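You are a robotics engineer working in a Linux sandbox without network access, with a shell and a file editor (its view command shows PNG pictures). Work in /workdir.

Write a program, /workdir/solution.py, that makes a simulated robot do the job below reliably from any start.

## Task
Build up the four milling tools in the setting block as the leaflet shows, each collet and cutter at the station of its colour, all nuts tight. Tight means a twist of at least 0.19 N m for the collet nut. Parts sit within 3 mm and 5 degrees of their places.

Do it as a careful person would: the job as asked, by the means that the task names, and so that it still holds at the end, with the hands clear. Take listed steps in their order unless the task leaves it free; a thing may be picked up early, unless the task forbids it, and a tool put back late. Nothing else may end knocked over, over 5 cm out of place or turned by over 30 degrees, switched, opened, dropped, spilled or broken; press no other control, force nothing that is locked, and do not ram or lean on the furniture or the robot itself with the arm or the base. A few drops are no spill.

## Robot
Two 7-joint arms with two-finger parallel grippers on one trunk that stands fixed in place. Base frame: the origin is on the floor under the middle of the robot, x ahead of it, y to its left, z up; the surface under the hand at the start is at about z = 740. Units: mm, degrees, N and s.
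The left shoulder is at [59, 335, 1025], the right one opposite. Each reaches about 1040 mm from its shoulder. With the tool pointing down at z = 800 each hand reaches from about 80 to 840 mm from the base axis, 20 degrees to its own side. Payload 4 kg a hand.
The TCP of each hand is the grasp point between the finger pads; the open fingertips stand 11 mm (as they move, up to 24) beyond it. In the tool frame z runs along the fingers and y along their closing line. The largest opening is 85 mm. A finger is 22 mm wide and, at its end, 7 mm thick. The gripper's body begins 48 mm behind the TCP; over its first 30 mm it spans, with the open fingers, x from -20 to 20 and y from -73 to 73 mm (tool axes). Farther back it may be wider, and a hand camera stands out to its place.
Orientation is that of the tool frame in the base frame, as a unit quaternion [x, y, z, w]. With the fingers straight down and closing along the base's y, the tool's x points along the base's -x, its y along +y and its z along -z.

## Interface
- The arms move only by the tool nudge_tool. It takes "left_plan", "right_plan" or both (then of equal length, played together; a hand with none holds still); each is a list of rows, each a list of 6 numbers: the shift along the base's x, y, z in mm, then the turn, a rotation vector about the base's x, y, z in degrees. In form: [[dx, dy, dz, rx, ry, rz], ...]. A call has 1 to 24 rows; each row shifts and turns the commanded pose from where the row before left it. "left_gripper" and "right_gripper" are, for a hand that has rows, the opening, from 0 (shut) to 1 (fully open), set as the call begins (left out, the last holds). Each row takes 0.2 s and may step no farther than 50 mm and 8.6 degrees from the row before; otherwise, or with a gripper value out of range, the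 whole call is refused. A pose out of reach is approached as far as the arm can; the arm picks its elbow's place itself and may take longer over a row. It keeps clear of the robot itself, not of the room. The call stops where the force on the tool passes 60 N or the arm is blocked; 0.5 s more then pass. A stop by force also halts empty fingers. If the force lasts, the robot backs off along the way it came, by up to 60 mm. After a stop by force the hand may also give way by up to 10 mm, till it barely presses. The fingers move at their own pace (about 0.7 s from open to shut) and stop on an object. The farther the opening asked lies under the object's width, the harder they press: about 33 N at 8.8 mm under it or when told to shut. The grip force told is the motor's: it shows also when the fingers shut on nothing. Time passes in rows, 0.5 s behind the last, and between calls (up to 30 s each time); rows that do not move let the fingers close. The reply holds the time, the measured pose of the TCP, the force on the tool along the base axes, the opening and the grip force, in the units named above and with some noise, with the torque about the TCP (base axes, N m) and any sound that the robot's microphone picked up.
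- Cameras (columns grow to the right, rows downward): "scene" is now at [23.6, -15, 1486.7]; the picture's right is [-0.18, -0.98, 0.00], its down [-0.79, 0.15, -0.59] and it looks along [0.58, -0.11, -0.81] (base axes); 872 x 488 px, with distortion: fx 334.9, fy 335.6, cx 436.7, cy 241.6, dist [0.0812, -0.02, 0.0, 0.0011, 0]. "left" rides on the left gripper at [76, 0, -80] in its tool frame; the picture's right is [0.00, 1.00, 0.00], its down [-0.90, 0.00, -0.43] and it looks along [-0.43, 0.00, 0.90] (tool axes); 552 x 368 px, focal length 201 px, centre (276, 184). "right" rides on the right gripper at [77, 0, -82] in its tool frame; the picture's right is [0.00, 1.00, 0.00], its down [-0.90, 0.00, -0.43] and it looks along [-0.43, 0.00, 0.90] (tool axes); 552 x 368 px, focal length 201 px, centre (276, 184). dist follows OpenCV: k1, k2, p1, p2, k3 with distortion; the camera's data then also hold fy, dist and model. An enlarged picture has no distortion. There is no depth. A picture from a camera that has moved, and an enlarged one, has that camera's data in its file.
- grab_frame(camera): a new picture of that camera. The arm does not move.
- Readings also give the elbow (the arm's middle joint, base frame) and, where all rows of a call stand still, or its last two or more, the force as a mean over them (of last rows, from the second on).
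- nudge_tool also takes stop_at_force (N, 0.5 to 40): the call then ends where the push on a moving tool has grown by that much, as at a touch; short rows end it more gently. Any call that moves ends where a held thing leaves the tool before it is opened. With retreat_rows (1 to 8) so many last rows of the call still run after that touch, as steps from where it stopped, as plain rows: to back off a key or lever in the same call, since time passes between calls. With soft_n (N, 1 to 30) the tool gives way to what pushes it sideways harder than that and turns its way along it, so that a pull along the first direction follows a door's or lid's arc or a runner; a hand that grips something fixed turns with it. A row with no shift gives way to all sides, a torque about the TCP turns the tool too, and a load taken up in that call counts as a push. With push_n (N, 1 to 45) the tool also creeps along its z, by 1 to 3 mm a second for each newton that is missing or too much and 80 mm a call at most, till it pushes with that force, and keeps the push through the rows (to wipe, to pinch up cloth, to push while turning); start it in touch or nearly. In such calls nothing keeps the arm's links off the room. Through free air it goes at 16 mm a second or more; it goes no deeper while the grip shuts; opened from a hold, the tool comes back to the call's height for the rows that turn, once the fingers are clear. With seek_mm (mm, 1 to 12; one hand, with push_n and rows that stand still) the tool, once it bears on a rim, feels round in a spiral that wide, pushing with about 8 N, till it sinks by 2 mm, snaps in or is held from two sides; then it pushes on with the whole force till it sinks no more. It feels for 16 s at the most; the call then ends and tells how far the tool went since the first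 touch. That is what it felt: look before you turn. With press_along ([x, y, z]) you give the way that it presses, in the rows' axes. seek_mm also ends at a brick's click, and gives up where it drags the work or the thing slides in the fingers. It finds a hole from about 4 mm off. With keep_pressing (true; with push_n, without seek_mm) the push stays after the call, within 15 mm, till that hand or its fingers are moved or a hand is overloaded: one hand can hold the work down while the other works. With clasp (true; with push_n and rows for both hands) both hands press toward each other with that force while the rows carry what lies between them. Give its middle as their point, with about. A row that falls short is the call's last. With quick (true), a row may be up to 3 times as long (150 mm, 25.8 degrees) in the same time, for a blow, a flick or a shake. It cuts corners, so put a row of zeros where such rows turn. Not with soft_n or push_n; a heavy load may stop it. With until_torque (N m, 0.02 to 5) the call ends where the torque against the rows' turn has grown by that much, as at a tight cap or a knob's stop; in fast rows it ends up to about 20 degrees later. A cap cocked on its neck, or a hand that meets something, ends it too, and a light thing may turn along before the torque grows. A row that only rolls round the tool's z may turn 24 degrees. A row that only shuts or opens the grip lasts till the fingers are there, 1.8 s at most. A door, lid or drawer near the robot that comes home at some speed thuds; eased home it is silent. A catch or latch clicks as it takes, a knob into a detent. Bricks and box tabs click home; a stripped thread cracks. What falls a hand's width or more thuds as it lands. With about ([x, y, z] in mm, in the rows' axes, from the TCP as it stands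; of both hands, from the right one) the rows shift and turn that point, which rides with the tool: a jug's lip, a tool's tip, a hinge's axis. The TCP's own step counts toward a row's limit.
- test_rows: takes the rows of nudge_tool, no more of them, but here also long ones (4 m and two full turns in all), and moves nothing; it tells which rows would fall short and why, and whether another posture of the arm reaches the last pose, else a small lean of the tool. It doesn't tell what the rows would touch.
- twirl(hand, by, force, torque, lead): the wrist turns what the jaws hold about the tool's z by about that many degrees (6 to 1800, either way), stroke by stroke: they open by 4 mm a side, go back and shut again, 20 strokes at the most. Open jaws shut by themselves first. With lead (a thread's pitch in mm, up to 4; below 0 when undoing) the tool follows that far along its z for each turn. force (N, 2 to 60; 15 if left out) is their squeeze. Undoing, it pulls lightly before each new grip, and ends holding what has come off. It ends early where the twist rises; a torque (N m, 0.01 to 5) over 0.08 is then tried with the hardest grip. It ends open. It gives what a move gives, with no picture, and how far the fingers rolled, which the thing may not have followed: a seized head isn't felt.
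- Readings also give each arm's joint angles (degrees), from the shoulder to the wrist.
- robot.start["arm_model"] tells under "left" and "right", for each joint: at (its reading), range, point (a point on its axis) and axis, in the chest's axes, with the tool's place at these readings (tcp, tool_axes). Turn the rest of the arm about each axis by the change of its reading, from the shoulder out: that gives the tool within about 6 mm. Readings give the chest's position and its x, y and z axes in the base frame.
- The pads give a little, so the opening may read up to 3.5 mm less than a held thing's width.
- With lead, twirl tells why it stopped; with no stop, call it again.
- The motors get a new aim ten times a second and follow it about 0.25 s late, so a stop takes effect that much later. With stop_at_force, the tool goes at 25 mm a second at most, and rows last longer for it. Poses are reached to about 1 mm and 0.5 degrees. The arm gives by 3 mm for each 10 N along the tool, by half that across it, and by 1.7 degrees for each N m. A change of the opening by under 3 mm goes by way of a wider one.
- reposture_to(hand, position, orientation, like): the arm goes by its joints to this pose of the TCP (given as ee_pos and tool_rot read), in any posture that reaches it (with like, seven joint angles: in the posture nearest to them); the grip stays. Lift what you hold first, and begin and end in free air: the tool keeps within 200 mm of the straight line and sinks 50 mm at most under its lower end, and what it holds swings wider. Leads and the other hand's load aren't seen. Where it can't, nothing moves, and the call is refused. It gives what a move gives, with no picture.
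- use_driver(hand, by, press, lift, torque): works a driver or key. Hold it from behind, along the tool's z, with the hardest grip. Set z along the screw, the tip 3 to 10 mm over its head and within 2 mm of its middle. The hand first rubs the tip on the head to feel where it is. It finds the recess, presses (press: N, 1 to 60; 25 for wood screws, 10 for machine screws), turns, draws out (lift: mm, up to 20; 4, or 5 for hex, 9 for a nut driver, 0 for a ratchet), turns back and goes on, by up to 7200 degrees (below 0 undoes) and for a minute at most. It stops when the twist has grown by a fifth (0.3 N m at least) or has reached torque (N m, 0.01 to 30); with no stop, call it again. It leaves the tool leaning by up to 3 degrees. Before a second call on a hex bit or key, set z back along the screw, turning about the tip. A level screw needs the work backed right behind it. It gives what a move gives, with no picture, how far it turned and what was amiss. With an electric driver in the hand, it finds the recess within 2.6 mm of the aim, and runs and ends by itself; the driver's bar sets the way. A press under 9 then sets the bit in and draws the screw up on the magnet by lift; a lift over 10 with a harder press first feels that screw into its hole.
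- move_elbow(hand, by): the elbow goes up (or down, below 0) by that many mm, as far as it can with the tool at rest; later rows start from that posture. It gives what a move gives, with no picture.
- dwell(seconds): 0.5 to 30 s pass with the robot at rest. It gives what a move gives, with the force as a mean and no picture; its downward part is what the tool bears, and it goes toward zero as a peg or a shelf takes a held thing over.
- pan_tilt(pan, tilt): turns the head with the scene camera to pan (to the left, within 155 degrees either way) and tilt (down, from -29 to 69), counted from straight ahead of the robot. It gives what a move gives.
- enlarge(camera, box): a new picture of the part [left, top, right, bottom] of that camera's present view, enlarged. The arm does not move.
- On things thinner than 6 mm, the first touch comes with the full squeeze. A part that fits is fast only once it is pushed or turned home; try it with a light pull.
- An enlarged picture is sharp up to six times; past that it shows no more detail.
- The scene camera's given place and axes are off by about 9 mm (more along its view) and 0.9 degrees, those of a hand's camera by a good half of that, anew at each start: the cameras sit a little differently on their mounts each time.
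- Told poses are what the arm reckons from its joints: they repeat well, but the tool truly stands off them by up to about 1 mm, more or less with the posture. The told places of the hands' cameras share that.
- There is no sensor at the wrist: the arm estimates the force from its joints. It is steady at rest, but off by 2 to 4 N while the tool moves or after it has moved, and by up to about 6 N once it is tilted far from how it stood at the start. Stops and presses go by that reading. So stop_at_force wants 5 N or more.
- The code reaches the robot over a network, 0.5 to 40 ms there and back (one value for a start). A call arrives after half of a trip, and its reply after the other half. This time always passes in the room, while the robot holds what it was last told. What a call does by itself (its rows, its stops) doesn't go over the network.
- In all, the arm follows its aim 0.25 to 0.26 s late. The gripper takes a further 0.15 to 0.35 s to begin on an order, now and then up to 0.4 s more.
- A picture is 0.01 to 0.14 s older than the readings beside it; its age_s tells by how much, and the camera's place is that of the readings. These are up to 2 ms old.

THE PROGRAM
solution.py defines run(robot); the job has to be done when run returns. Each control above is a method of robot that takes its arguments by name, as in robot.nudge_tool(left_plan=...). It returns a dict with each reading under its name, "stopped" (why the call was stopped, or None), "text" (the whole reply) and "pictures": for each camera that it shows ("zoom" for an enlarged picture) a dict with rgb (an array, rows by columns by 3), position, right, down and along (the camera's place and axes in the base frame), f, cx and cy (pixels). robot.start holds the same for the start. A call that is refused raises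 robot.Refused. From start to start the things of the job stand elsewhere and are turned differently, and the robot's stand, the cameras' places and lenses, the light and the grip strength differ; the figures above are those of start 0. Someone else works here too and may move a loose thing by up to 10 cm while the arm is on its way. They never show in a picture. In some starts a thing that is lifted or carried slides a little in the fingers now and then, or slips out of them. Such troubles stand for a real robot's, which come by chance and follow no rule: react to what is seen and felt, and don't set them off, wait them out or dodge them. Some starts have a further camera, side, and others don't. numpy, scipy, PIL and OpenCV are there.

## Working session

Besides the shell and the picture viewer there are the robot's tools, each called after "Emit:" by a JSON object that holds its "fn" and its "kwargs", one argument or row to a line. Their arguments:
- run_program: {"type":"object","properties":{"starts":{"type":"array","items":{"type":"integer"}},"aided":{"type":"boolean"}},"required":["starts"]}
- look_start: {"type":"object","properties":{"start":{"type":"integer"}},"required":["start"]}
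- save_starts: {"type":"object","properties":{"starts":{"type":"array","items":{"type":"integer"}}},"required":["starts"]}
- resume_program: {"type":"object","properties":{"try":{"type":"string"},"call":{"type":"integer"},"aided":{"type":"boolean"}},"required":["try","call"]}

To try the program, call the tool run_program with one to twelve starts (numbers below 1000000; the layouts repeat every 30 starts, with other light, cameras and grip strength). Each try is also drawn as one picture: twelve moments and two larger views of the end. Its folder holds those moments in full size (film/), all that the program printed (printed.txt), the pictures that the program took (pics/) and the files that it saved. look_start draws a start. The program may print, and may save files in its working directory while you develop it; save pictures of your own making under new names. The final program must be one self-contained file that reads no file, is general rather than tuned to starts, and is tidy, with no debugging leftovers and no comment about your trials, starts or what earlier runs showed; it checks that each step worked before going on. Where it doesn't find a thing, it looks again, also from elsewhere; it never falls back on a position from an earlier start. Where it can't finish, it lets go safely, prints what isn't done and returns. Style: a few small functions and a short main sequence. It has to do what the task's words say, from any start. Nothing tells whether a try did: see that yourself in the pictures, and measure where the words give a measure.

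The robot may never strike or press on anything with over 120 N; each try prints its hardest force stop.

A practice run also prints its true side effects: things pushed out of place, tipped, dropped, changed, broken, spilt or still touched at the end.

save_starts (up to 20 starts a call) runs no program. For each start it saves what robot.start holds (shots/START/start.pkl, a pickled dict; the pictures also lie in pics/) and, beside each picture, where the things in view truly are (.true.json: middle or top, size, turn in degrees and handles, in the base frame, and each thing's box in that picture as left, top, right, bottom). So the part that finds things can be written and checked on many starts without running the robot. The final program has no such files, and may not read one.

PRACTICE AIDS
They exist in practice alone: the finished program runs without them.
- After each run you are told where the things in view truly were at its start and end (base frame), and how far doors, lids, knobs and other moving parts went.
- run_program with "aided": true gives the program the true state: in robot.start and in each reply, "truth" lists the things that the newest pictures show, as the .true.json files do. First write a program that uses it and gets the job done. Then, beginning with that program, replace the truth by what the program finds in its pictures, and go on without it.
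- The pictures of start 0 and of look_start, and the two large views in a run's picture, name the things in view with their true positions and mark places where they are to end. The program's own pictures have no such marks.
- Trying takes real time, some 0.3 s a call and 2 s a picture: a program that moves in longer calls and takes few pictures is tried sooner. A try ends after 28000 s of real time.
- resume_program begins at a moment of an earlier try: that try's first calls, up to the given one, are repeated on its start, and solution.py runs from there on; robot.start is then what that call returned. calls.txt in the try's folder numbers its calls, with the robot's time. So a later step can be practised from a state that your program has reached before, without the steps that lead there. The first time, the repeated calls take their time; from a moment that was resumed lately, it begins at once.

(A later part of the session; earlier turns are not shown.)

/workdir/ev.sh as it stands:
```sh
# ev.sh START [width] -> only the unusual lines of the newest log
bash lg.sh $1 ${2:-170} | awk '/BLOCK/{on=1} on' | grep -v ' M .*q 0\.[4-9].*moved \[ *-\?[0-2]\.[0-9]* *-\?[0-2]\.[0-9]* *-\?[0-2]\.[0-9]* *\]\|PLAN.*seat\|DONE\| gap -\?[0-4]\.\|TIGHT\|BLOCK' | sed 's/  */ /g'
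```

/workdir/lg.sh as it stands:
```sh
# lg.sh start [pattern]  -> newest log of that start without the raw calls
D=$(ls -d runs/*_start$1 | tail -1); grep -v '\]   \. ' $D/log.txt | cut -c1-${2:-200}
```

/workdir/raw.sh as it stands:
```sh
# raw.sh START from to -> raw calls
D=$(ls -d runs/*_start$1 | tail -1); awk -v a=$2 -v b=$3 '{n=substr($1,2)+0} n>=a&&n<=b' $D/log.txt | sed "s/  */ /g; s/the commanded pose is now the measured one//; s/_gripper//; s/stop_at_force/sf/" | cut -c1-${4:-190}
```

```bash
cd /workdir; for s in 33 35; do echo == $s; bash ev.sh $s 190 | head -42; done
```

```text
== 33
[90 93] HOOK slide 9.4
[95 102] LOAD 1.57 1.57 slid [-0.8 -0.5 -7.3] swung 1
[116 135] HOOK drop 108
[120 140] X transfer the holder slipped out of the fingers
[132 144] S holder steel 49 0.66@763,-328 0.33@801,-154L27 0.26@580,-301L-165 0.20@709,-30L90 0.19@780,-157L-149 0.19@529,-213L166
[136 180] M 5 <genexpr> holder q 0.23 p 0.74 moved [ 0.1 -0.3 -0.7] at [ 765.3 -173. 764.2] err [-0.2 1.5 0.9] tilt 91.8/90 yaw 4.4
[136 180] M 6 <genexpr> holder q 0.21 p 0.71 moved [ 8.5 -1. -8.6] at [ 774.4 -173.4 748. ] err [ 8. 1. -5.8] tilt 78.4/90 yaw -21.0
[136 180] M 7 <genexpr> holder q 0.17 p 0.74 moved [-3. -5.3 -1.5] at [ 763.3 -177.5 771.6] err [-4. -2.9 -1.5] tilt 105.9/90 yaw 4.2
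[140 187] M 8 <genexpr> holder q 0.13 p 0.00 moved [-10.2 2.8 -1.1] at [ 606.9 -288.4 754.9] err [ 12.1 0.3 -11.8] tilt 70.9/0 yaw -50.9
[140 187] M 9 <genexpr> holder q 0.06 p 0.36 moved [9.7 4.8 4.6] at [ 623.4 -287.4 753.2] err [32.8 2.8 -4.4] tilt 56.3/0 yaw 64.8
[140 187] M 10 <genexpr> holder q 0.16 p 0.00 moved [ -5.4 6.7 -14.4] at [ 613.4 -284.1 749.8] err [ 16.1 5.4 -27.4] tilt 86.1/0 yaw 16.1
[214 230] S holder steel 49 1.21@560,-301 1.09@762,-329 0.71@805,-156L18 0.49@781,-171L-149 0.34@712,126L-89 0.31@926,-401L103
[220 283] M 11 <genexpr> holder q 0.44 p 0.88 moved [-0.7 -3.1 0.6] at [ 765.5 -171.3 763.1] err [ 1.6 -0.6 0.7] tilt 90.5/90 yaw -1.2
[220 283] M 12 <genexpr> holder q 0.28 p 0.97 moved [ 6.6 -3.5 -9.8] at [ 773.9 -171.4 744.4] err [ 9.3 -1.9 -8.1] tilt 76.4/90 yaw -1.3
[220 283] M 13 <genexpr> holder q 0.26 p 0.94 moved [-4.2 -3.4 -3.4] at [ 762.9 -171.3 767.4] err [-1.4 -2.4 -3.3] tilt 102.4/90 yaw -1.7
[221 283] PLAN holder steel right [ 773.6 -168.4 771.5 19.8 16. ] [492. -64. 771.4 180. 16.5] STAGE hold 1 lies True
[223 289] M 14 sight holder q 0.30 p 1.00 moved [-0.9 -0. 0.1] at [ 764.6 -171.4 763.2] err [ 0.5 -0.1 1. ] tilt 90.3/90 yaw -0.4
[232 305] LOAD 1.00 1.00 slid [ 1.7 -0.5 -0.9] swung 0
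[236 312] notyet holder blue
[239 318] PLAN holder steel left [428.1 -63.5 769. -0.5 48. ] [ 454.6 -67.1 812.8 -150. -42.2] STAGE hold 0 lies False
[250 343] M 17 seated holder q 0.08 p 0.88 moved [ 0.1 -1.2 2. ] at [ 679.7 -213.9 755. ] err [ -0.4 -76.5 2.5] tilt 0.6/0 yaw 8.2
[250 343] X transfer the holder is not in its station
[264 356] S holder steel 49 1.08@559,-299 0.95@764,-328 0.25@703,-80L-123 0.21@834,-560L14 0.19@703,-33L91 0.19@738,-32L91
[268 391] M 18 <genexpr> holder q 0.02 p 0.84 moved [ 3.3 -10.3 -14.4] at [727.4 -57.3 745.2] err [ 25.6 47.5 -36.6] tilt 74.0/0 yaw -37.5
[268 391] M 19 <genexpr> holder q 0.04 p 0.77 moved [ -5.5 -10.1 -16.5] at [716.9 -59.8 735.4] err [ 18.1 47.2 -37.9] tilt 60.9/0 yaw 64.1
[268 391] M 20 <genexpr> holder q 0.06 p 1.00 moved [ -0.2 -5.5 -16.5] at [724.6 -51.5 751.4] err [ 23.5 51. -40.9] tilt 88.9/0 yaw -74.6
[342 439] S holder steel 49 1.21@559,-298 1.10@763,-329 0.86@470,-168L-120 0.34@631,-478 0.32@563,-322 0.29@562,-276
[348 490] M 22 <genexpr> holder q 0.18 p 0.84 moved [ 0.5 -5.4 3.4] at [ 490.3 -139.5 757.7] err [ 1.4 -6.5 4.9] tilt 76.9/90 yaw -0.4
[348 490] M 23 <genexpr> holder q 0.20 p 0.88 moved [ 2.2 4.5 -9.7] at [ 491.9 -129.6 761.1] err [ 3.4 3. -9.7] tilt 102.6/90 yaw 3.7
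[349 490] PLAN holder steel right [ 454.4 -194.9 770.6 59.5 40. ] [ 451.4 -310.5 811.9 130. -50.5] STAGE hold 0 lies False
[356 504] X transfer the holder slipped out of the fingers
[368 508] S holder steel 49 1.17@560,-299 0.51@466,-174L-133 0.20@559,-277 0.15@549,-22L43 0.14@484,-140 0.14@558,-222
[372 542] M 25 <genexpr> holder q 0.31 p 0.87 moved [-3.6 3.7 -3.1] at [ 489.3 -140.4 759.6] err [ 1.4 -1.6 -2. ] tilt 89.6/90 yaw -0.7
[372 542] M 26 <genexpr> holder q 0.16 p 0.77 moved [ -6.2 1.4 -12. ] at [ 486. -143.5 742.5] err [ -1.6 -3.7 -10.6] tilt 77.3/90 yaw 7.4
[372 542] M 27 <genexpr> holder q 0.25 p 0.52 moved [-1.3 8.7 -6.2] at [ 490.9 -136.2 764.8] err [ 3.2 3.8 -6.3] tilt 103.0/90 yaw -37.2
[446 584] S holder steel 49 1.20@559,-301 1.08@763,-329 0.70@462,-172L-131 0.39@584,-274L-180 0.37@789,127L-89 0.35@465,-192L-134
[450 618] M 28 <genexpr> holder q 0.38 p 0.69 moved [-0.2 2.4 0.6] at [ 488.5 -138.7 763.9] err [ 1.2 -0.5 1.2] tilt 91.0/90 yaw -0.5
[450 618] M 29 <genexpr> holder q 0.19 p 0.90 moved [ 0.1 -4.9 0.1] at [ 488.2 -146.8 755.1] err [ 1.4 -7.4 3. ] tilt 75.9/90 yaw 0.9
[450 618] M 30 <genexpr> holder q 0.26 p 0.87 moved [ 2.9 6.1 -6.4] at [ 490.9 -135.9 765.1] err [ 3.8 3.5 -6. ] tilt 103.0/90 yaw -48.5
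[451 618] PLAN holder steel right [ 481.4 -147.1 772.5 49.5 0. ] [ 485.7 -316. 771.8 0. -1. ] STAGE hold 1 lies True
[453 622] M 31 sight holder q -0.00 p 0.33 moved [ 5.3 5.4 -0.4] at [ 493.8 -133.4 763.5] err [ 24.5 -49.2 -0.2] tilt 92.4/90 yaw -3.4
[453 622] X transfer the holder is not where it was
== 35
[91 94] HOOK slide 13.9
[96 103] LOAD 1.80 1.80 slid [ -0.5 0.2 -14.3] swung 1
[116 134] HOOK drop 56
[120 139] X transfer the holder slipped out of the fingers
[132 143] S holder steel 49 0.29@449,44L60 0.20@615,-28L107 0.18@395,90 0.16@443,11 0.14@589,-24L152 0.14@578,-392L-92
[136 176] M 5 <genexpr> holder q 0.20 p 0.91 moved [ 0.3 0.5 -2. ] at [429. 9.1 762.1] err [ 4.9 -0.6 -0.2] tilt 90.5/90 yaw -6.3
[136 176] M 6 <genexpr> holder q 0.15 p 0.78 moved [ -3. 8.2 -10.4] at [426.1 17.4 745.5] err [ 1.6 6.9 -8.1] tilt 78.0/90 yaw -16.7
[136 176] M 7 <genexpr> holder q 0.17 p 0.81 moved [-1.4 -5.4 0.1] at [427.9 4.2 772.5] err [ 2.9 -6.8 -0.6] tilt 105.9/90 yaw 0.9
[210 224] S holder steel 49 1.27@737,-98 1.08@740,-229 0.45@451,44L61 0.32@735,-395L-154 0.30@576,-432 0.29@916,-466L116
[216 271] M 8 <genexpr> holder q 0.26 p 0.90 moved [-0.3 -0.8 1.5] at [430.8 8.1 762.8] err [ 5.6 -1.1 0.7] tilt 90.2/90 yaw -5.4
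[216 271] M 9 <genexpr> holder q 0.11 p 0.62 moved [-4.8 7.7 -1.9] at [426.8 17.6 751.1] err [ 1.7 7. -1.1] tilt 76.0/90 yaw -17.3
[216 271] M 10 <genexpr> holder q 0.17 p 0.72 moved [-4.9 -3.8 -4.6] at [426.6 5.8 765. ] err [ 1.7 -4.5 -5.1] tilt 101.5/90 yaw 3.9
[220 280] M 11 <genexpr> holder q -0.03 p 0.00 moved [ 0.3 -1.7 -0.3] at [ 769.5 -379.6 754.9] err [ -4.1 -164.3 -11.2] tilt 69.9/0 yaw 35.9
[220 280] M 12 <genexpr> holder q -0.01 p 0.00 moved [ 1.5 -0.8 -0.4] at [ 767.4 -380.4 747.4] err [ -2. -164.2 -10.4] tilt 56.7/0 yaw 49.6
[220 280] M 13 <genexpr> holder q 0.01 p 0.19 moved [-10.4 -8.3 -16.3] at [ 760.5 -385.4 747. ] err [ -14.3 -172.9 -28.5] tilt 83.6/0 yaw -71.6
[224 289] M 14 <genexpr> holder q 0.08 p 0.94 moved [ 0.6 -8. -0.2] at [ 576.2 -439.5 739.9] err [ -53.8 -200.5 -12.6] tilt 0.0/0 yaw 2.0
[228 295] M 15 <genexpr> holder q 0.16 p 0.00 moved [ -2.3 3.2 -14.7] at [ 930.5 -497.2 743.2] err [ 174.8 -231.4 -24.6] tilt 72.5/0 yaw 18.1
[228 295] M 16 <genexpr> holder q 0.16 p 0.00 moved [-10.4 9.6 -14.2] at [ 920.9 -487.7 736.1] err [ 167.3 -225.5 -22.6] tilt 58.4/0 yaw 11.4
[228 295] M 17 <genexpr> holder q 0.12 p 0.00 moved [ 0.5 -2.1 -6.8] at [ 934. -503.9 759.2] err [ 177. -236.6 -18.6] tilt 86.9/0 yaw -10.4
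[233 307] M 18 <genexpr> holder q 0.11 p 0.00 moved [-1.3 -8.7 7.6] at [656.7 203.7 763.7] err [211.7 120.9 16.3] tilt 68.9/90 yaw 17.1
[233 307] M 19 <genexpr> holder q 0.10 p 0.00 moved [ -3.6 -11.1 0.6] at [654.4 197.6 749.3] err [210.3 119.3 10.4] tilt 55.3/90 yaw 22.9
[233 307] M 20 <genexpr> holder q 0.11 p 0.00 moved [-0.8 0.5 -0.8] at [657.3 214.6 763.5] err [212.7 129.2 4.4] tilt 85.9/90 yaw 21.8
[238 318] M 21 <genexpr> holder q -0.03 p 0.00 moved [ 1.1 1.1 -0.5] at [ 787.4 -411.1 754.7] err [ 14.8 -198.5 -12.1] tilt 71.0/0 yaw 81.8
[238 318] M 22 <genexpr> holder q -0.04 p 0.00 moved [0.6 0.1 0.7] at [ 783.6 -413.9 748.5] err [ 15.3 -199.4 -8.9] tilt 56.1/0 yaw 78.1
[238 318] M 23 <genexpr> holder q -0.01 p 0.00 moved [ 0.5 -0.3 1.4] at [ 788.4 -411.6 764.7] err [ 14.3 -200.4 -11.4] tilt 84.6/0 yaw 81.9
[242 327] M 24 <genexpr> holder q 0.07 p 0.75 moved [1.2 1.3 0. ] at [ 575.1 -565.6 740.1] err [ -54.9 -326.6 -12.4] tilt 0.0/0 yaw 4.9
[246 333] M 25 <genexpr> holder q 0.09 p 0.45 moved [-10.1 -3.8 -14.6] at [ 920.5 -314.3 741.1] err [ 163.8 -117.1 -25.3] tilt 70.3/0 yaw -88.4
[246 333] M 26 <genexpr> holder q 0.07 p 0.45 moved [ -9.6 -5.9 -15.6] at [ 919.3 -319.7 732.6] err [ 164.7 -118.6 -24.9] tilt 56.3/0 yaw -72.8
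[246 333] M 27 <genexpr> holder q 0.09 p 0.53 moved [ -8.1 1.9 -10.2] at [ 923.3 -307. 753.7] err [ 166.3 -112.1 -23. ] tilt 85.3/0 yaw -65.8
[250 341] M 28 <genexpr> holder q 0.08 p 0.65 moved [ -5.9 3.1 -13.7] at [ 932.3 -476. 742.3] err [ 173.9 -212.2 -23.7] tilt 69.9/0 yaw 21.2
[250 341] M 29 <genexpr> holder q 0.12 p 0.73 moved [-9.5 1.6 -7.9] at [ 926.8 -474.3 740.6] err [ 170.6 -214. -17.3] tilt 56.9/0 yaw 27.0
[250 341] M 30 <genexpr> holder q 0.07 p 0.58 moved [-2.2 -4.7 -6.6] at [ 936.8 -485.3 757.6] err [ 178. -219.1 -19.1] tilt 85.2/0 yaw -7.0
[324 382] S holder steel 49 1.21@740,-231 1.11@738,-99 0.55@449,45L59 0.39@579,-588 0.28@574,-430 0.27@917,-453L118
[328 417] M 31 <genexpr> holder q 0.16 p 0.87 moved [ 0.2 -1.3 -1.6] at [428.6 9.1 760.7] err [ 5.5 -1.3 -1. ] tilt 89.6/90 yaw -6.4
[328 417] M 32 <genexpr> holder q 0.09 p 0.69 moved [-2.8 7.5 -5.5] at [426.1 18.7 748.6] err [ 1.9 7.7 -3.6] tilt 76.0/90 yaw -12.7
[328 417] M 33 <genexpr> holder q 0.15 p 0.87 moved [-2.3 -4.7 -6. ] at [426.5 6.4 764.6] err [ 2.8 -4.5 -5.7] tilt 101.8/90 yaw -0.6
[332 426] M 34 <genexpr> holder q 0.08 p 0.88 moved [-4.8 3.9 0.7] at [ 573.9 -584.2 740.9] err [ -56.1 -345.2 -11.6] tilt 0.0/0 yaw 85.8
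[336 430] M 35 <genexpr> holder q 0.11 p 0.82 moved [ 5.6 -10.2 0.9] at [ 579.8 -440.6 740.8] err [ -50.2 -201.6 -11.7] tilt 0.0/0 yaw 85.7
[340 437] M 36 <genexpr> holder q 0.09 p 0.65 moved [-8.1 6.9 -6.7] at [ 927.3 -479.8 749.6] err [ 170.1 -215.1 -17.4] tilt 71.2/0 yaw 26.4
[340 437] M 37 <genexpr> holder q 0.13 p 0.69 moved [ -9.3 10.2 -16.6] at [ 924.5 -473.3 732.2] err [ 169.1 -212.5 -25.8] tilt 57.1/0 yaw 10.7
[340 437] M 38 <genexpr> holder q 0.09 p 0.48 moved [-2. 3.5 -3.7] at [ 934.2 -484.7 760.8] err [ 175.9 -218.3 -16.3] tilt 85.8/0 yaw -6.2
[344 445] M 39 <genexpr> holder q 0.05 p 0.48 moved [-8.8 -0.9 -0.8] at [495.2 24.5 756.7] err [ 12.5 -21. 6.7] tilt 72.8/90 yaw 50.0
```

```bash
cd /workdir && cat rv2.py rv.py; python3 rv2.py 016_35:5 016_35:5r 016_33:5 016_33:5r 016_33:14 016_33:14r
```

```text
# rv2.py RUN_START:i[r] ...   (several runs on one sheet)
exec(open('rv.py').read().split("if __name__")[0])
def rec(run,i): return pickle.load(open('runs/'+run.replace('_','_start')+f'/m{i}.pkl','rb'))
if __name__=='__main__':
    imgs=[]
    for a in sys.argv[1:]:
        run,i=a.split(':'); im=show(rec(run,int(i.rstrip('r'))),raw=i.endswith('r')); cv2.putText(im,a,(5,25),0,0.8,(255,255,0),2); imgs.append(im)
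    sheet(imgs,'v/rv.png')
# review of recorded measures
import pickle, sys, glob
exec(open('dev.py').read())
def shape_of(d):
    k=d['kind']
    return BLOCK if k=='block' else HOLDER if k=='holder' else NUT if k=='nut' else (collet if k=='collet' else cutter)(SIZES[d['colour']])
def th(d): return Thing(d['kind'],d['colour'],shape_of(d),np.array(d['place']),np.array(d['axes']),d['sunk'])
def load(run):
    d=glob.glob(f'runs/{run}*')[0] if '_' not in run else 'runs/'+run.replace('_','_start')
    if os.path.exists(d+'/rec.pkl'): return pickle.load(open(d+'/rec.pkl','rb'))
    return dict(rec=[pickle.load(open(f'{d}/m{i}.pkl','rb')) for i in range(len(glob.glob(d+'/m*.pkl')))])
def truth_of(r,t):
    T=[x for x in (r['truth'] or []) if NAMES.get(x['name'])==(t.kind,t.colour)]
    if not T: return None
    return min(T,key=lambda x:np.linalg.norm(np.array(x['centre'])-t.middle))
def show(r,things=None,raw=False):
    v=View(*r['views'][0]); img=np.ascontiguousarray(np.clip(255*(v.rgb/255.)**0.7,0,255).astype(np.uint8))
    if raw: return img
    things=things or [th(d) for d in r['out']]; others=[th(d) for d in r['others']]
    for t in things:
        for p in v.pixel(t.edges(v,[*others,*things])[:,:3]): cv2.circle(img,(int(round(p[0])),int(round(p[1]))),1,(255,0,255),-1)
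    return img
def sheet(imgs,name,cols=3,w=520):
    imgs=[cv2.resize(i,(w,int(w*i.shape[0]/i.shape[1])),interpolation=cv2.INTER_AREA) for i in imgs]
    h=max(i.shape[0] for i in imgs); imgs=[np.pad(i,((0,h-i.shape[0]),(0,0),(0,0))) for i in imgs]
    while len(imgs)%cols: imgs.append(0*imgs[0])
    cv2.imwrite(name,np.vstack([np.hstack(imgs[i:i+cols]) for i in range(0,len(imgs),cols)])[...,::-1])
if __name__=='__main__':
    R=load(sys.argv[1])['rec']; imgs=[]
    for a in sys.argv[2:]:
        i=int(a.rstrip('r')); im=show(R[i],raw=a.endswith('r')); cv2.putText(im,a,(5,25),0,0.9,(255,255,0),2); imgs.append(im)
    sheet(imgs,'v/rv.png')
```

View /workdir/v/rv.png

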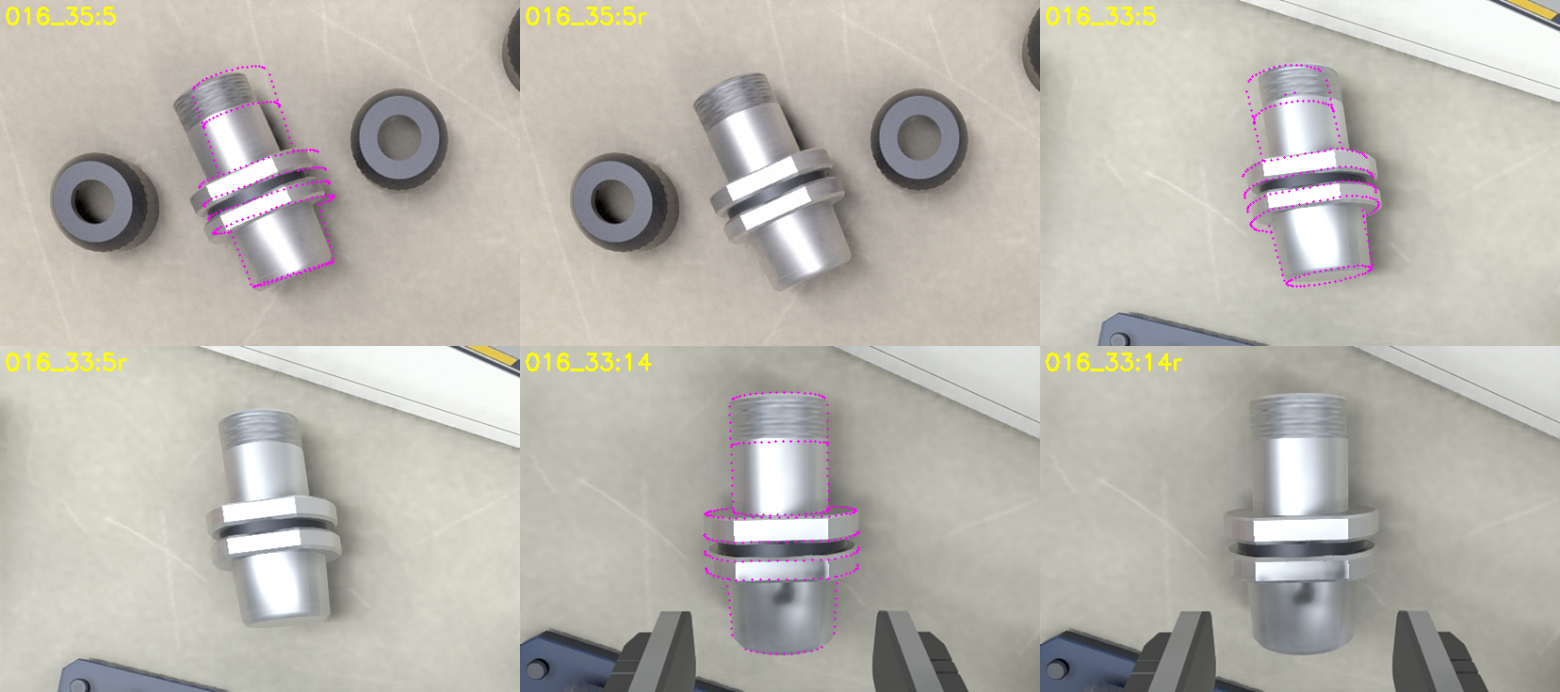

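```bash
cd /workdir && bash raw.sh 33 239 250 210; echo; bash raw.sh 33 349 357 210
```

```text
[239 318] PLAN holder steel left [428.1 -63.5 769. -0.5 48. ] [ 454.6 -67.1 812.8 -150. -42.2] STAGE hold 0 lies False
[240 326] . nudge l 24 [ -21.7 -662.5 -170.7] {'left': 0.48} -> [427.3 -63.1 829.2] F [-0.3 2. -0.5] w 41.2 J [ 59 45 -16 112 92 54 -148] 
[241 327] . nudge l 1 [0. 0. 0.] {'left': 0.48} -> [427.4 -62.8 829.4] F [ 0.3 2.1 -1. ] w 41.2 J [ 59 45 -16 112 92 54 -148] 
[242 327] M 16 sight holder q 0.41 p 0.73 moved [-0. -0.6 -0.8] at [500.9 -64.6 762.2] err [-0.6 -0.3 0. ] tilt 90.3/90 yaw -0.4
[243 329] . nudge l 2 [ 0.7 -1.3 -1.3] -> [427.7 -64.7 828.3] F [ 0. 2.1 -0.5] w 41.2 J [ 59 46 -16 112 92 55 -149] 
[244 332] . nudge l 16 [ 0. 0. -60.2] {'sf': 9} -> [428.5 -64.4 767.3] F [-0.8 2.3 0.1] w 41.2 J [ 60 54 -14 111 99 55 -158] 
[245 334] . nudge l 1 [0. 0. 0.] {'left': 0.0} -> [428.5 -64.3 767.3] F [-1. 2.5 0.2] w 32.0 J [ 60 54 -14 111 99 55 -158] 
[247 340] . nudge l 24 [22.5 -2. 78.7] -> [450.9 -66.8 845.9] F [-1.4 1.9 -4.8] w 31.2 J [ 35 63 -55 69 67 93 34] 
[248 342] . nudge l 7 [ 4.3 -0.4 -3.6] -> [455.4 -67.7 845.1] F [-0.8 1.1 0.1] w 0.0 J [ 40 61 -50 83 81 91 39] STOP ['stopped in row 7 (left hand): the held thing left the tool; ']
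[249 343] . nudge l 2 [ 0. 0. 10.] {'left': 0.54} -> [455.4 -67.8 855.8] F [-1.1 1.3 -0.5] w 46.5 J [ 40 60 -50 83 80 91 39] 
[250 343] M 17 seated holder q 0.08 p 0.88 moved [ 0.1 -1.2 2. ] at [ 679.7 -213.9 755. ] err [ -0.4 -76.5 2.5] tilt 0.6/0 yaw 8.2
[250 343] X transfer the holder is not in its station

[349 490] PLAN holder steel right [ 454.4 -194.9 770.6 59.5 40. ] [ 451.4 -310.5 811.9 130. -50.5] STAGE hold 0 lies False
[350 495] . nudge r 9 [ -33. -97.4 -169.5] {'right': 0.48} -> [ 454.5 -195.3 830.2] F [ 0.5 1.3 -0.4] w 40.8 J [-42 46 -49 133 37 -5 29] 
[351 495] M 24 sight holder q 0.43 p 0.63 moved [-1.7 0.4 -2.4] at [ 489.2 -132.6 761.7] err [-0.2 -0.5 -0.2] tilt 89.9/90 yaw -0.4
[352 497] . nudge r 2 [-1.6 0.7 -1.9] -> [ 452.5 -194.5 828.3] F [ 0.1 0.9 -1.2] w 40.8 J [-41 45 -48 133 37 -6 29] 
[353 500] . nudge r 15 [ 0. 0. -59.4] {'sf': 9} -> [ 452.7 -194.8 768. ] F [ 0.1 1.4 -0.9] w 40.8 J [-32 52 -34 134 37 -18 35] 
[354 502] . nudge r 1 [0. 0. 0.] {'right': 0.0} -> [ 452.7 -194.8 768. ] F [-0.3 1.3 -1. ] w 31.5 J [-32 52 -34 134 37 -18 35] 
[356 504] . nudge r 23 [ -0.6 -116.5 74.2] -> [ 453.1 -208.4 846.8] F [ 1.2 1.4 -0.5] w 0.0 J [-44 43 -59 124 34 17 33] STOP ['stopped in row 7 (right hand): the held thing left the tool; ']
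[356 504] X transfer the holder slipped out of the fingers
[357 506] . nudge r 9 [ -4.5 -36. 153.2] {'right': 1.0} -> [ 446.9 -244.2 999.8] F [-0.7 0.5 -1.7] w 85.2 J [-24 18 -48 100 15 64 -8] 
```

```bash
cd /workdir && for s in 36 39 44; do echo == $s; bash ev.sh $s 150 | grep -v 'genexpr.*q -\?0\.[01]' | head -32; done
```

```text
== 36
[92 95] HOOK slide 17.9
[97 102] LOAD 1.51 1.51 slid [ -0.3 -0.3 -17.5] swung 0
[112 126] HOOK drop 101
[116 132] X transfer the holder slipped out of the fingers
[129 142] S holder steel 49 0.62@414,299L91 0.22@595,140L1 0.18@569,140 0.16@411,278L-59 0.15@415,244 0.14@666,112L95
[133 175] M 6 <genexpr> holder q 0.22 p 0.87 moved [ 3.2 4.7 -1.9] at [417.8 263.9 752.5] err [ 3.9 4.4 -0.3] tilt 76.9/90 yaw -21.2
[133 175] M 7 <genexpr> holder q 0.23 p 0.68 moved [ 4.6 -5.7 -1.3] at [419.2 253.6 769.7] err [ 4.8 -6.1 -2.4] tilt 104.4/90 yaw 26.1
[134 175] PLAN holder steel left [414.5 330. 769. 90.5 -40. ] [474.5 -47.4 811.8 -40. 50.9] STAGE hold 0 lies False
[141 191] X transfer the holder slipped out of the fingers
[153 197] S holder steel 49 1.15@412,315 0.26@657,224L-91 0.17@489,632 0.16@691,230L-90 0.15@500,215 0.13@496,314
[164 247] LOAD 1.50 1.50 slid [0.3 0. 0.7] swung 1
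[180 266] HOOK slide 5.8
[185 274] LOAD 1.68 1.68 slid [ 0.4 0.2 -5.5] swung 0
[200 293] HOOK drop 80
[203 298] X transfer the collet slipped out of the fingers
[215 302] S collet green 25 1.06@517,-647 0.10@803,-395L-55 0.09@815,-414L104
[224 318] LOAD 1.56 1.56 slid [-0.8 0.2 -0.8] swung 0
[242 340] HOOK slide 14.1
[247 348] LOAD 1.27 1.27 slid [ -1.6 -0.1 -17.2] swung 1
[258 359] M 25 seated cutter q 0.34 p 1.00 moved [0.7 0.3 1.3] at [631.1 -36.7 803.3] err [ 0.9 -0.6 1.3] tilt 0.3/0
[266 371] HOOK drop 81
[269 376] X transfer the cutter slipped out of the fingers
[281 383] S cutter green 49 0.60@791,-421 0.19@855,-35L77 0.18@863,-179L-91
[292 416] M 28 check_load cutter q 0.33 p 0.56 moved [ 0.1 0.4 -1.4] at [ 630. -188.1 878.2] err [-0.9 0. -1.8] tilt 0.2/0
[292 416] LOAD 1.30 1.30 slid [-1.1 0.2 -1.4] swung 0
[308 441] HOOK slide 7.2
[313 450] LOAD 1.73 1.73 slid [ 0.1 0.2 -7.4] swung 0
[328 476] HOOK drop 49
[331 482] X transfer the nut slipped out of the fingers
[344 492] S nut black 26 1.27@492,212 1.24@565,141 1.24@340,-47 0.74@237,38L-64 0.37@659,189U 0.28@509,646L-166
[354 519] LOAD 1.65 1.65 slid [-0.5 -0.1 -0.4] swung 0
[362 532] END real 1152 cpu 149 MB 315
== 39
[90 93] HOOK drop 60
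[94 100] X transfer the holder slipped out of the fingers
[107 112] S holder steel 49 0.70@682,287 0.50@486,186L-117 0.26@497,203L60 0.14@449,602L6 0.13@464,581L-76 0.13@604,193L-131
[111 139] M 1 <genexpr> holder q 0.43 p 0.77 moved [1.1 1.9 4. ] at [506. 224.5 766.1] err [ 1.1 -0.9 -0.5] tilt 90.7/90 yaw -0.9
[111 139] M 3 <genexpr> holder q 0.21 p 0.97 moved [2.9 5.3 0.1] at [507.4 227. 770.5] err [ 3. 2.3 -3.2] tilt 101.0/90 yaw 79.9
[113 146] PLAN holder steel right [500.6 213.5 774.6 63.7 8. ] [ 536.4 -340. 771.7 0. 7.3] STAGE hold 1 lies True
[115 151] M 4 sight holder q 0.36 p 0.87 moved [-2.4 0.9 1.7] at [503.6 225.3 767.7] err [-0.9 -0.2 1.3] tilt 90.6/90 yaw 0.1
[121 164] LOAD 1.27 1.27 slid [ 0.6 -0.1 0. ] swung -1
[125 170] notyet holder blue
[127 173] PLAN holder steel left [ 474.3 -339.9 768.1 -0.1 56. ] [ 459.5 -54.6 813.6 -150. -34. ] STAGE hold 0 lies False
[130 182] M 6 sight holder q 0.47 p 0.77 moved [ 0.1 -1. 3.3] at [ 548.1 -341. 766.3] err [-0.4 -0.5 -0.1] tilt 90.6/90 yaw -0.2
[137 196] LOAD 1.29 1.29 slid [-0. 1. 0.3] swung 0
[141 202] notyet holder blue
[152 225] LOAD 1.31 1.31 slid [-0.3 0.1 -0.1] swung 1
[168 251] HOOK slide 15.7
[173 260] LOAD 1.88 1.88 slid [ -0.3 0.3 -16. ] swung 1
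[190 284] HOOK drop 94
[193 288] X transfer the collet slipped out of the fingers
[205 292] S collet blue 25 0.46@458,-415L-48 0.20@625,-368 0.13@636,-26L-104
[209 299] M 19 <genexpr> collet q 0.25 p 0.80 moved [-0.9 1. -0.7] at [ 445.1 -400.4 754.8] err [-0.6 0.9 1.5] tilt 93.9/84
[210 299] PLAN collet blue right [ 454.6 -410.3 766.4 130.5 0. ] [ 486.5 -352. 766. 0. 0.3] STAGE hold 1 lies True
[218 316] LOAD 1.49 1.49 slid [-0. 0. -0.2] swung -2
[222 322] notyet collet blue
[224 325] PLAN collet blue left [ 452.4 -351.9 764.8 -0.2 56. ] [ 456.6 -58.2 787.8 -140. -27.4] STAGE hold 0 lies False
[234 349] LOAD 1.75 1.75 slid [0.2 1. 0.1] swung 0
[238 355] notyet collet blue
[250 378] LOAD 1.71 1.71 slid [-0.3 0. -0. ] swung 0
[269 400] HOOK slide 4.6
[274 407] LOAD 1.33 1.33 slid [-0.7 0. -5.5] swung 0
[289 426] HOOK drop 81
[292 430] X transfer the cutter slipped out of the fingers
[304 435] S cutter blue 49 0.72@781,-568 0.28@940,-313L84 0.26@974,-258L-80
== 44
[86 89] M 0 sight holder q 0.02 p 0.00 moved [1. 0.5 0. ] at [605.3 337.2 738.9] err [ 62.3 -55.8 -0.6] tilt 0.0/0 yaw -1.4
[86 89] X transfer the holder is not where it was
[98 93] S holder steel 49 1.13@727,274 1.11@537,397 0.24@467,649L-151 0.21@760,261L-15 0.19@572,237L-65 0.18@703,182L-90
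[105 132] HOOK drop 73
[109 137] X transfer the holder slipped out of the fingers
[121 140] S holder steel 49 0.60@429,429L167 0.26@483,662L31 0.19@454,418 0.18@699,177L-91 0.16@712,156L0 0.16@435,625L-165
[125 173] M 3 <genexpr> holder q 0.23 p 0.71 moved [-5.2 2.1 -1.6] at [462.1 421.5 754.2] err [-7.3 0.4 -2.3] tilt 76.5/90 yaw 39.0
[125 173] M 4 <genexpr> holder q 0.21 p 0.69 moved [7.3 1. 3.8] at [474.6 420.4 776.2] err [ 5.4 -0.2 0.5] tilt 103.8/90 yaw -36.0
[126 173] PLAN holder steel left [459.2 423.3 775.8 -11.9 0. ] [561.6 4. 771.8 0. -0.5] STAGE hold 1 lies True
[134 190] LOAD 1.37 1.37 slid [ 0.2 -0.3 0.7] swung 0
[138 196] notyet holder blue
[140 202] PLAN holder steel right [499.7 3.8 768.1 0. 56. ] [ 430.2 -391.1 813.6 110. -34.1] STAGE hold 0 lies False
[149 223] LOAD 0.50 1.18 slid [ 2.8 -0.4 -3.1] swung -27
[153 237] notyet holder blue
[162 252] LOAD 1.27 1.27 slid [-0.6 0.2 -0.8] swung 1
[178 278] HOOK slide 13.1
[185 294] X transfer the left arm did not get to its place (None)
[191 302] M 14 sight holder q 0.84 p 0.99 moved [ 4.3 -7.7 -0. ] at [729.6 267.3 739.7] err [-0.4 0.3 0.2] tilt 0.0/0 yaw 0.4
[200 316] LOAD 1.77 1.77 slid [-0.2 -0.1 0.1] swung 0
[201 316] M 17 check_station block q 0.30 p 0.00 moved [-0.9 1. 0. ] at [ 679.6 -199.6 779. ] 
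[217 344] HOOK drop 64
[220 349] X transfer the collet slipped out of the fingers
[232 353] S collet blue 25 0.56@501,-350L-72 0.15@506,-383L93 0.06@521,-340L-154
[236 360] M 21 <genexpr> collet q 0.28 p 0.61 moved [ 0.7 -1.8 1.6] at [ 496.4 -335.9 743.3] err [ 1.9 -3.6 -2.9] tilt 71.6/84
[236 360] M 22 <genexpr> collet q 0.39 p 0.89 moved [1.1 1.9 1.4] at [ 496.1 -330.5 757.1] err [1.8 1. 3.6] tilt 94.8/84
[237 360] PLAN collet blue right [ 498.9 -343.7 765.9 108.3 0. ] [ 486.8 -352. 766.8 0. -0.7] STAGE hold 1 lies True
[245 375] LOAD 1.31 1.31 slid [ 0.1 0. -0.1] swung 0
[249 382] notyet collet blue
[251 386] PLAN collet blue left [ 452. -352.2 764.8 0.3 56. ] [ 525.8 -3.4 787.7 -130. -27.2] STAGE hold 0 lies False
[254 395] M 25 sight collet q 0.73 p 0.98 moved [ 1.3 -7.2 -1.6] at [ 499.6 -359.1 748. ] err [ 0.2 -0.7 -1.9] tilt 83.4/84
[265 413] M 27 seated collet q 0.00 p 0.00 moved [-0.5 -0.5 -1. ] at [ 680. -163. 809.] err [ 136. -177. 75.5] tilt 0.0/84
[265 413] X transfer the collet is not in its station
```

```bash
cd /workdir && bash raw.sh 44 180 186 200; echo; bash raw.sh 44 255 265 200; bash ev.sh 44 150 | grep -v 'genexpr.*q -\?0\.[01]' | sed -n 33,44p
```

```text
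[180 280] . nudge l 2 [ 0. 0. 13.1] -> [721.1 280.7 824.4] F [-1.6 -1.3 1.3] w 39.6 J [-31 57 -29 88 -49 25 111] 
[181 281] . nudge l 1 [0. 0. 0.] {'left': 0.0} -> [721. 280.6 824.5] F [-2.7 -1.2 2. ] w 31.6 J [-31 57 -29 88 -49 25 111] 
[182 287] . nudge l 24 [ -45.8 -590.5 92.3] -> [ 674.6 -307. 890.5] F [-2.1 -1.7 -6.4] w 31.3 J [ 58 63 29 51 -43 25 20] 
[183 288] . nudge l 2 [ 0. 0. -34.5] -> [ 674.2 -306.6 860.6] F [-2.8 -0.8 -5.3] w 30.4 J [ 57 65 26 53 -44 21 22] 
[184 293] . nudge l 24 [ 46.7 586.8 -19.5] -> [723.2 276.3 863.2] F [-2.8 -1.1 -1.8] w 30.4 J [-25 51 -20 88 -60 33 115] 
[185 294] . nudge l 1 [0. 0. 0.] -> [722.8 276.6 862.8] F [-3.1 -1.7 -1.5] w 30.4 J [-25 51 -20 88 -59 33 115] 
[185 294] X transfer the left arm did not get to its place (None)
[186 297] . nudge l 19 [ 0. 0. -73.2] {'sf': 9} -> [723.2 276.1 826.5] F [-1. -0.1 -1. ] w 30.4 J [-26 55 -21 89 -63 30 121] STOP 

[255 397] . nudge l 2 [ 0.8 -9.4 -1.6] -> [ 453.8 -361.5 810.4] F [-4.5 1.7 -1.5] w 34.0 J [ 79 86 5 15 51 77 -96] 
[256 397] M 26 sight collet q 0.74 p 0.95 moved [-0.1 0.5 -0.4] at [ 499.4 -358.6 747.6] err [ 0.1 -0.2 -2.3] tilt 83.4/84
[257 399] . nudge l 2 [-0.5 0.3 0.1] -> [ 452.7 -361.2 809.8] F [-2.8 2.1 -2.3] w 34.3 J [ 79 85 5 17 51 76 -97] 
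[258 402] . nudge l 12 [ 0. 0. -47.1] {'sf': 9} -> [ 452.7 -361.6 764.7] F [-3.3 -0.7 -1.8] w 34.3 J [ 79 91 6 13 51 76 -98] 
[259 402] . nudge l 1 [ 0.4 0.3 -1.4] -> [ 453.7 -361.1 762.2] F [-3.4 -0.4 -1.7] w 34.0 J [ 79 91 6 12 51 76 -98] 
[260 404] . nudge l 1 [0. 0. 0.] {'left': 0.0} -> [ 453.9 -360.9 762.6] F [-2.8 -0.1 -2. ] w 23.6 J [ 79 91 6 12 51 76 -98] 
[262 410] . nudge l 24 [ 65.6 326.4 83.9] -> [518.8 -35.6 846.6] F [-1.7 1.5 -4.7] w 23.6 J [ 30 60 -43 63 54 84 43] 
[263 412] . nudge l 5 [ 6.2 31.1 -29.5] -> [524. -3.9 816.2] F [-1.3 -0.7 -3.1] w 0.0 J [ 29 59 -41 75 63 78 44] STOP ['stopped in row 5 (left hand): the held thing left the tool; ']
[264 413] . nudge l 2 [ 0. 0. 10.] {'left': 0.46} -> [524.4 -4. 825.9] F [-3. 1.1 -3.5] w 38.8 J [ 29 58 -42 74 62 79 45] 
[265 413] M 27 seated collet q 0.00 p 0.00 moved [-0.5 -0.5 -1. ] at [ 680. -163. 809.] err [ 136. -177. 75.5] tilt 0.0/84
[265 413] X transfer the collet is not in its station
[279 426] S collet blue 25 0.63@545,14L57 0.10@939,-283 0.08@644,-370L139
[283 434] M 30 <genexpr> collet q 0.46 p 0.90 moved [-1.2 -1.5 -3.2] at [533.7 -2.6 752.6] err [-0. -1.2 0.4] tilt 90.8/84
[285 440] PLAN collet blue left [ 558.4 34.9 770. -123.1 40. ] [ 518.1 -4.1 785.4 -150. -44.5] STAGE hold 0 lies False
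[294 456] LOAD 1.73 1.73 slid [ 0. -0.6 -0.3] swung 0
[298 463] notyet collet blue
[309 485] LOAD 1.62 1.62 slid [-0.6 -0.3 0.9] swung 0
[325 505] HOOK slide 6.0
[330 512] LOAD 1.53 1.53 slid [-0.8 -0.2 -6.9] swung 0
[344 530] HOOK drop 75
[347 534] X transfer the cutter slipped out of the fingers
[359 538] S cutter blue 49 0.79@713,-511 0.22@928,-271L-93 0.16@962,-265L-92
[368 555] LOAD 1.69 1.69 slid [-1.2 0.2 -1.6] swung 0
```

```bash
cd /workdir && for s in 42 46; do echo == $s; bash ev.sh $s 150 | grep -v 'genexpr.*q -\?0\.[01]' | awk '/HOOK drop/{n++} n>=2' | head -34; done
```

```text
== 42
[171 245] HOOK drop 107
[174 251] X transfer the collet slipped out of the fingers
[186 255] S collet green 25 0.44@430,-612L-75 0.14@521,-291 0.10@411,-618L8
[190 262] M 16 <genexpr> collet q 0.37 p 0.39 moved [ 1.3 -0.5 0.9] at [ 427.5 -596.6 743. ] err [ 0.8 -2.9 -4.1] tilt 74.6/84
[190 262] M 17 <genexpr> collet q 0.38 p 0.77 moved [-0.5 1.2 -3.9] at [ 425.2 -593.3 752.1] err [-1.4 -0.3 -0.7] tilt 92.2/84
[191 262] PLAN collet green right [ 429.3 -605.8 765.9 104.5 0. ] [ 394.6 -352. 766.1 0. -0. ] STAGE hold 1 lies True
[199 280] LOAD 1.30 1.30 slid [-0.3 0.1 -1. ] swung 1
[203 286] notyet collet green
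[229 289] PLAN collet green right [ 378.5 -352.7 766.1 0.4 0. ] [ 377.6 -352. 766. 0. 0.2] STAGE hold 0 lies True
[237 300] LOAD 1.28 1.28 slid [-0.3 -0.4 -0.2] swung 0
[241 306] notyet collet green
[267 310] PLAN collet green right [ 377.4 -352.8 765.9 -0.1 0. ] [ 377.8 -352. 766.1 0. -0.5] STAGE hold 0 lies True
[275 320] LOAD 1.34 1.34 slid [-0. -0.4 0.5] swung 0
[279 326] notyet collet green
[305 330] PLAN collet green right [ 378.3 -352.6 765.9 0.4 0. ] [ 377.8 -352. 766.1 0. -0.3] STAGE hold 0 lies True
[313 340] LOAD 1.37 1.37 slid [-0.1 -0.2 0.6] swung 0
[317 346] notyet collet green
[343 350] PLAN collet green right [ 378.2 -352.1 765.9 -0. 0. ] [ 377.7 -352. 766. 0. -0.2] STAGE hold 0 lies True
[351 360] LOAD 1.25 1.25 slid [ 0.3 -0.6 1.3] swung 1
[355 366] notyet collet green
[381 369] PLAN collet green right [ 378.1 -352.3 766. 0.2 0. ] [ 377.7 -352. 765.9 0. 0. ] STAGE hold 0 lies True
[389 380] LOAD 1.36 1.36 slid [-0.6 -0.4 0.5] swung -1
[393 386] notyet collet green
[419 390] PLAN collet green right [ 377.9 -353. 765.9 -0.1 0. ] [ 377.8 -352. 766. 0. -0.3] STAGE hold 0 lies True
[427 400] LOAD 1.35 1.35 slid [ 0.6 -0.1 1. ] swung 1
[431 407] notyet collet green
[457 410] PLAN collet green right [ 376.8 -352.4 766. 0.2 0. ] [ 377.7 -352. 766. 0. 0.1] STAGE hold 0 lies True
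[465 421] LOAD 1.30 1.30 slid [0.2 0. 0.8] swung 0
[469 427] notyet collet green
[495 431] PLAN collet green right [ 377.2 -352.2 766.2 0.2 0. ] [ 377.6 -352. 766. 0. 0.4] STAGE hold 0 lies True
[504 442] LOAD 1.40 1.40 slid [ 0.1 -0.2 0.8] swung 1
[508 448] notyet collet green
[534 452] PLAN collet green right [ 377.8 -351.9 765.9 0.3 0. ] [ 377.7 -352. 765.9 0. -0. ] STAGE hold 0 lies True
[542 462] LOAD 1.25 1.25 slid [-0.5 -0.4 0.1] swung 0
== 46
[181 233] HOOK drop 63
[184 238] X transfer the collet slipped out of the fingers
[196 241] S collet yellow 25 0.35@674,-409L-72 0.14@693,-415L179 0.12@767,-435L-119
[200 248] M 15 <genexpr> collet q 0.39 p 0.64 moved [ 1.2 -1.3 2.6] at [ 670.1 -393.8 746.5] err [ 0.6 -1.8 -0.8] tilt 75.4/84
[200 248] M 16 <genexpr> collet q 0.31 p 0.90 moved [ 0.1 2.3 -2.3] at [ 668.7 -389.5 755.6] err [-0.5 2. 1.6] tilt 96.3/84
[201 248] PLAN collet yellow right [ 673.2 -403.1 766.7 107.9 0. ] [ 470.6 -284. 766. 0. -0.1] STAGE hold 1 lies True
[210 267] LOAD 1.24 1.24 slid [-2.6 0. -1.1] swung 1
[214 273] notyet collet yellow
[216 276] PLAN collet yellow left [ 440.8 -283.3 773.5 -181.4 -32. ] [ 467.3 -265.2 784.2 -100. 51.5] STAGE hold 0 lies False
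[219 284] M 19 sight collet q 0.82 p 0.93 moved [ 4.3 -1.1 -1.2] at [ 486.8 -285.4 748.4] err [ 0.5 -0.3 -1.3] tilt 82.8/84
[226 295] M 20 seated collet q 0.00 p 0.00 moved [-0.5 -0.5 -1. ] at [ 629.3 -265.5 809. ] err [208.3 41.5 69.5] tilt 0.0/180
[226 295] X transfer the collet is not in its station
[240 306] S collet yellow 25 0.21@774,-461L-145 0.13@564,-236L-46 0.12@755,-480L35
[314 350] S collet yellow 25 0.24@758,-432L102 0.23@788,-453L-124 0.23@725,-440L-12
[389 406] S collet yellow 25 0.24@769,-370L-44 0.21@783,-417L-94 0.18@745,-411L-176
[397 427] HOOK slide 16.8
[402 433] LOAD 1.01 1.01 slid [ -0.5 -0.3 -19.6] swung 0
[419 457] HOOK slide 12.5
[423 461] X transfer the nut slipped out of the fingers
[435 466] S nut black 26 1.26@518,291 1.20@478,204 1.19@525,78 1.16@461,351 0.49@400,640L-155 0.49@473,636L32
[435 466] S collet yellow 25 
[444 491] LOAD 1.92 1.92 slid [ 0.2 -0. 1.1] swung 1
[452 505] END real 1166 cpu 158 MB 307
```

```bash
cd /workdir && sed -n '176,186p' runs/016_start44/calls.txt | cut -c1-330; bash lg.sh 44 | grep -n 'PLAN holder' | cut -c1-150; bash raw.sh 46 216 226 200; grep -h 'test' runs/016_start42/log.txt | cut -c1-160 | sed 's/^\[[0-9 ]*\]//' | sort | uniq -c | sort -rn | head -5
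```

```text
176 275.9 s nudge_tool
177 277.8 s nudge_tool
178 277.8 s enlarge
179 278.9 s nudge_tool
180 279.9 s nudge_tool
181 281.0 s nudge_tool
182 286.6 s nudge_tool
183 287.5 s nudge_tool
184 293.1 s nudge_tool
185 293.8 s nudge_tool
186 296.8 s nudge_tool
15:[84 85] PLAN holder steel left [600.5 336.7 813.3   0.   24. ] [ 677.8 -160.2  827.4  -34.7   24. ] seat
19:[99 93] PLAN holder steel left [533.7 397.7 813.6 -10.   24. ] [ 678.1 -159.8  827.4  -43.5   24. ] seat
27:[126 173] PLAN holder steel left [459.2 423.3 775.8 -11.9   0. ] [561.6   4.  771.8   0.   -0.5] STAGE hold 1 lies True
32:[140 202] PLAN holder steel right [499.7   3.8 768.1   0.   56. ] [ 430.2 -391.1  813.6  110.   -34.1] STAGE hold 0 lies False
37:[154 237] PLAN holder steel right [ 432.6 -396.6  815.2   20.     0. ] [ 680.8 -162.3  828.2   16.9    0. ] seat
45:[172 266] PLAN holder steel left [722.3 279.9 811.2 -50.   48. ] [ 675.2 -309.8  825.2  -42.9   48. ] seat
49:[189 299] PLAN holder steel left [720.9 280.3 811.9 -50.   48. ] [ 675.2 -309.8  825.2  -42.8   48. ] seat
[216 276] PLAN collet yellow left [ 440.8 -283.3 773.5 -181.4 -32. ] [ 467.3 -265.2 784.2 -100. 51.5] STAGE hold 0 lies False
[217 282] . nudge l 24 [ -7. -784.8 -58. ] {'left': 0.4} -> [ 442.5 -185.8 942.4] F [ 0.6 1.4 -1.5] w 34.0 J [75 48 21 58 11 70 96] 
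[218 284] . nudge l 8 [ -0.9 -98.1 -123.8] {'left': 0.4} -> [ 440.5 -283.6 818.5] F [ 1.2 3. -1.2] w 34.0 J [ 77 61 18 56 16 52 101] 
[219 284] M 19 sight collet q 0.82 p 0.93 moved [ 4.3 -1.1 -1.2] at [ 486.8 -285.4 748.4] err [ 0.5 -0.3 -1.3] tilt 82.8/84
[220 285] . nudge l 2 [ 4.6 -1.3 -1. ] -> [ 445.5 -285. 817.4] F [ 1.7 3.3 -0.4] w 34.0 J [ 77 62 18 55 16 52 101] 
[221 288] . nudge l 12 [ 0. 0. -44.7] {'sf': 9} -> [ 445.8 -285. 772.4] F [ 1.2 2. -0.7] w 34.0 J [77 66 18 56 17 49 98] 
[222 289] . nudge l 1 [0. 0. 0.] {'left': 0.0} -> [ 446. -285. 773.3] F [ 1.1 2.1 -0.9] w 24.0 J [77 66 18 55 17 49 98] 
[224 293] . nudge l 23 [21.4 20.3 40.3] -> [ 461.6 -269.9 823. ] F [ 0.8 -1.6 -1.3] w 0.0 J [ 42 64 -7 46 -23 63 85] STOP ['stopped in row 17 (left hand): the held thing left the tool; ']
[225 295] . nudge l 2 [ 0. 0. 10.] {'left': 0.46} -> [ 462. -270.2 832. ] F [ 0.3 -1.3 -1.9] w 38.9 J [ 41 64 -8 45 -23 64 85] 
[226 295] M 20 seated collet q 0.00 p 0.00 moved [-0.5 -0.5 -1. ] at [ 629.3 -265.5 809. ] err [208.3 41.5 69.5] tilt 0.0/180
[226 295] X transfer the collet is not in its station
     38    . test l hort: row 3, 4, 5, 6 (row 3: the arm would meet the other arm; short by 81.0 mm and 3.0 degrees; a
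     20    . test l hort: row 3, 4, 5, 6 (row 3: the arm would meet the other arm; short by 103.0 mm and 4.0 degrees; 
     16    . test l hort: row 3, 4, 5, 6 (row 3: the arm would meet the other arm; short by 101.0 mm and 4.0 degrees; 
     15    . test l hort: row 4, 5, 6, 7 (row 4: the arm would meet the other arm; short by 96.0 mm and 19.0 degrees; 
     14    . test l hort: row 4, 5, 6, 7, 8 (row 4: the arm would meet the other arm; short by 96.0 mm and 19.0 degree
```

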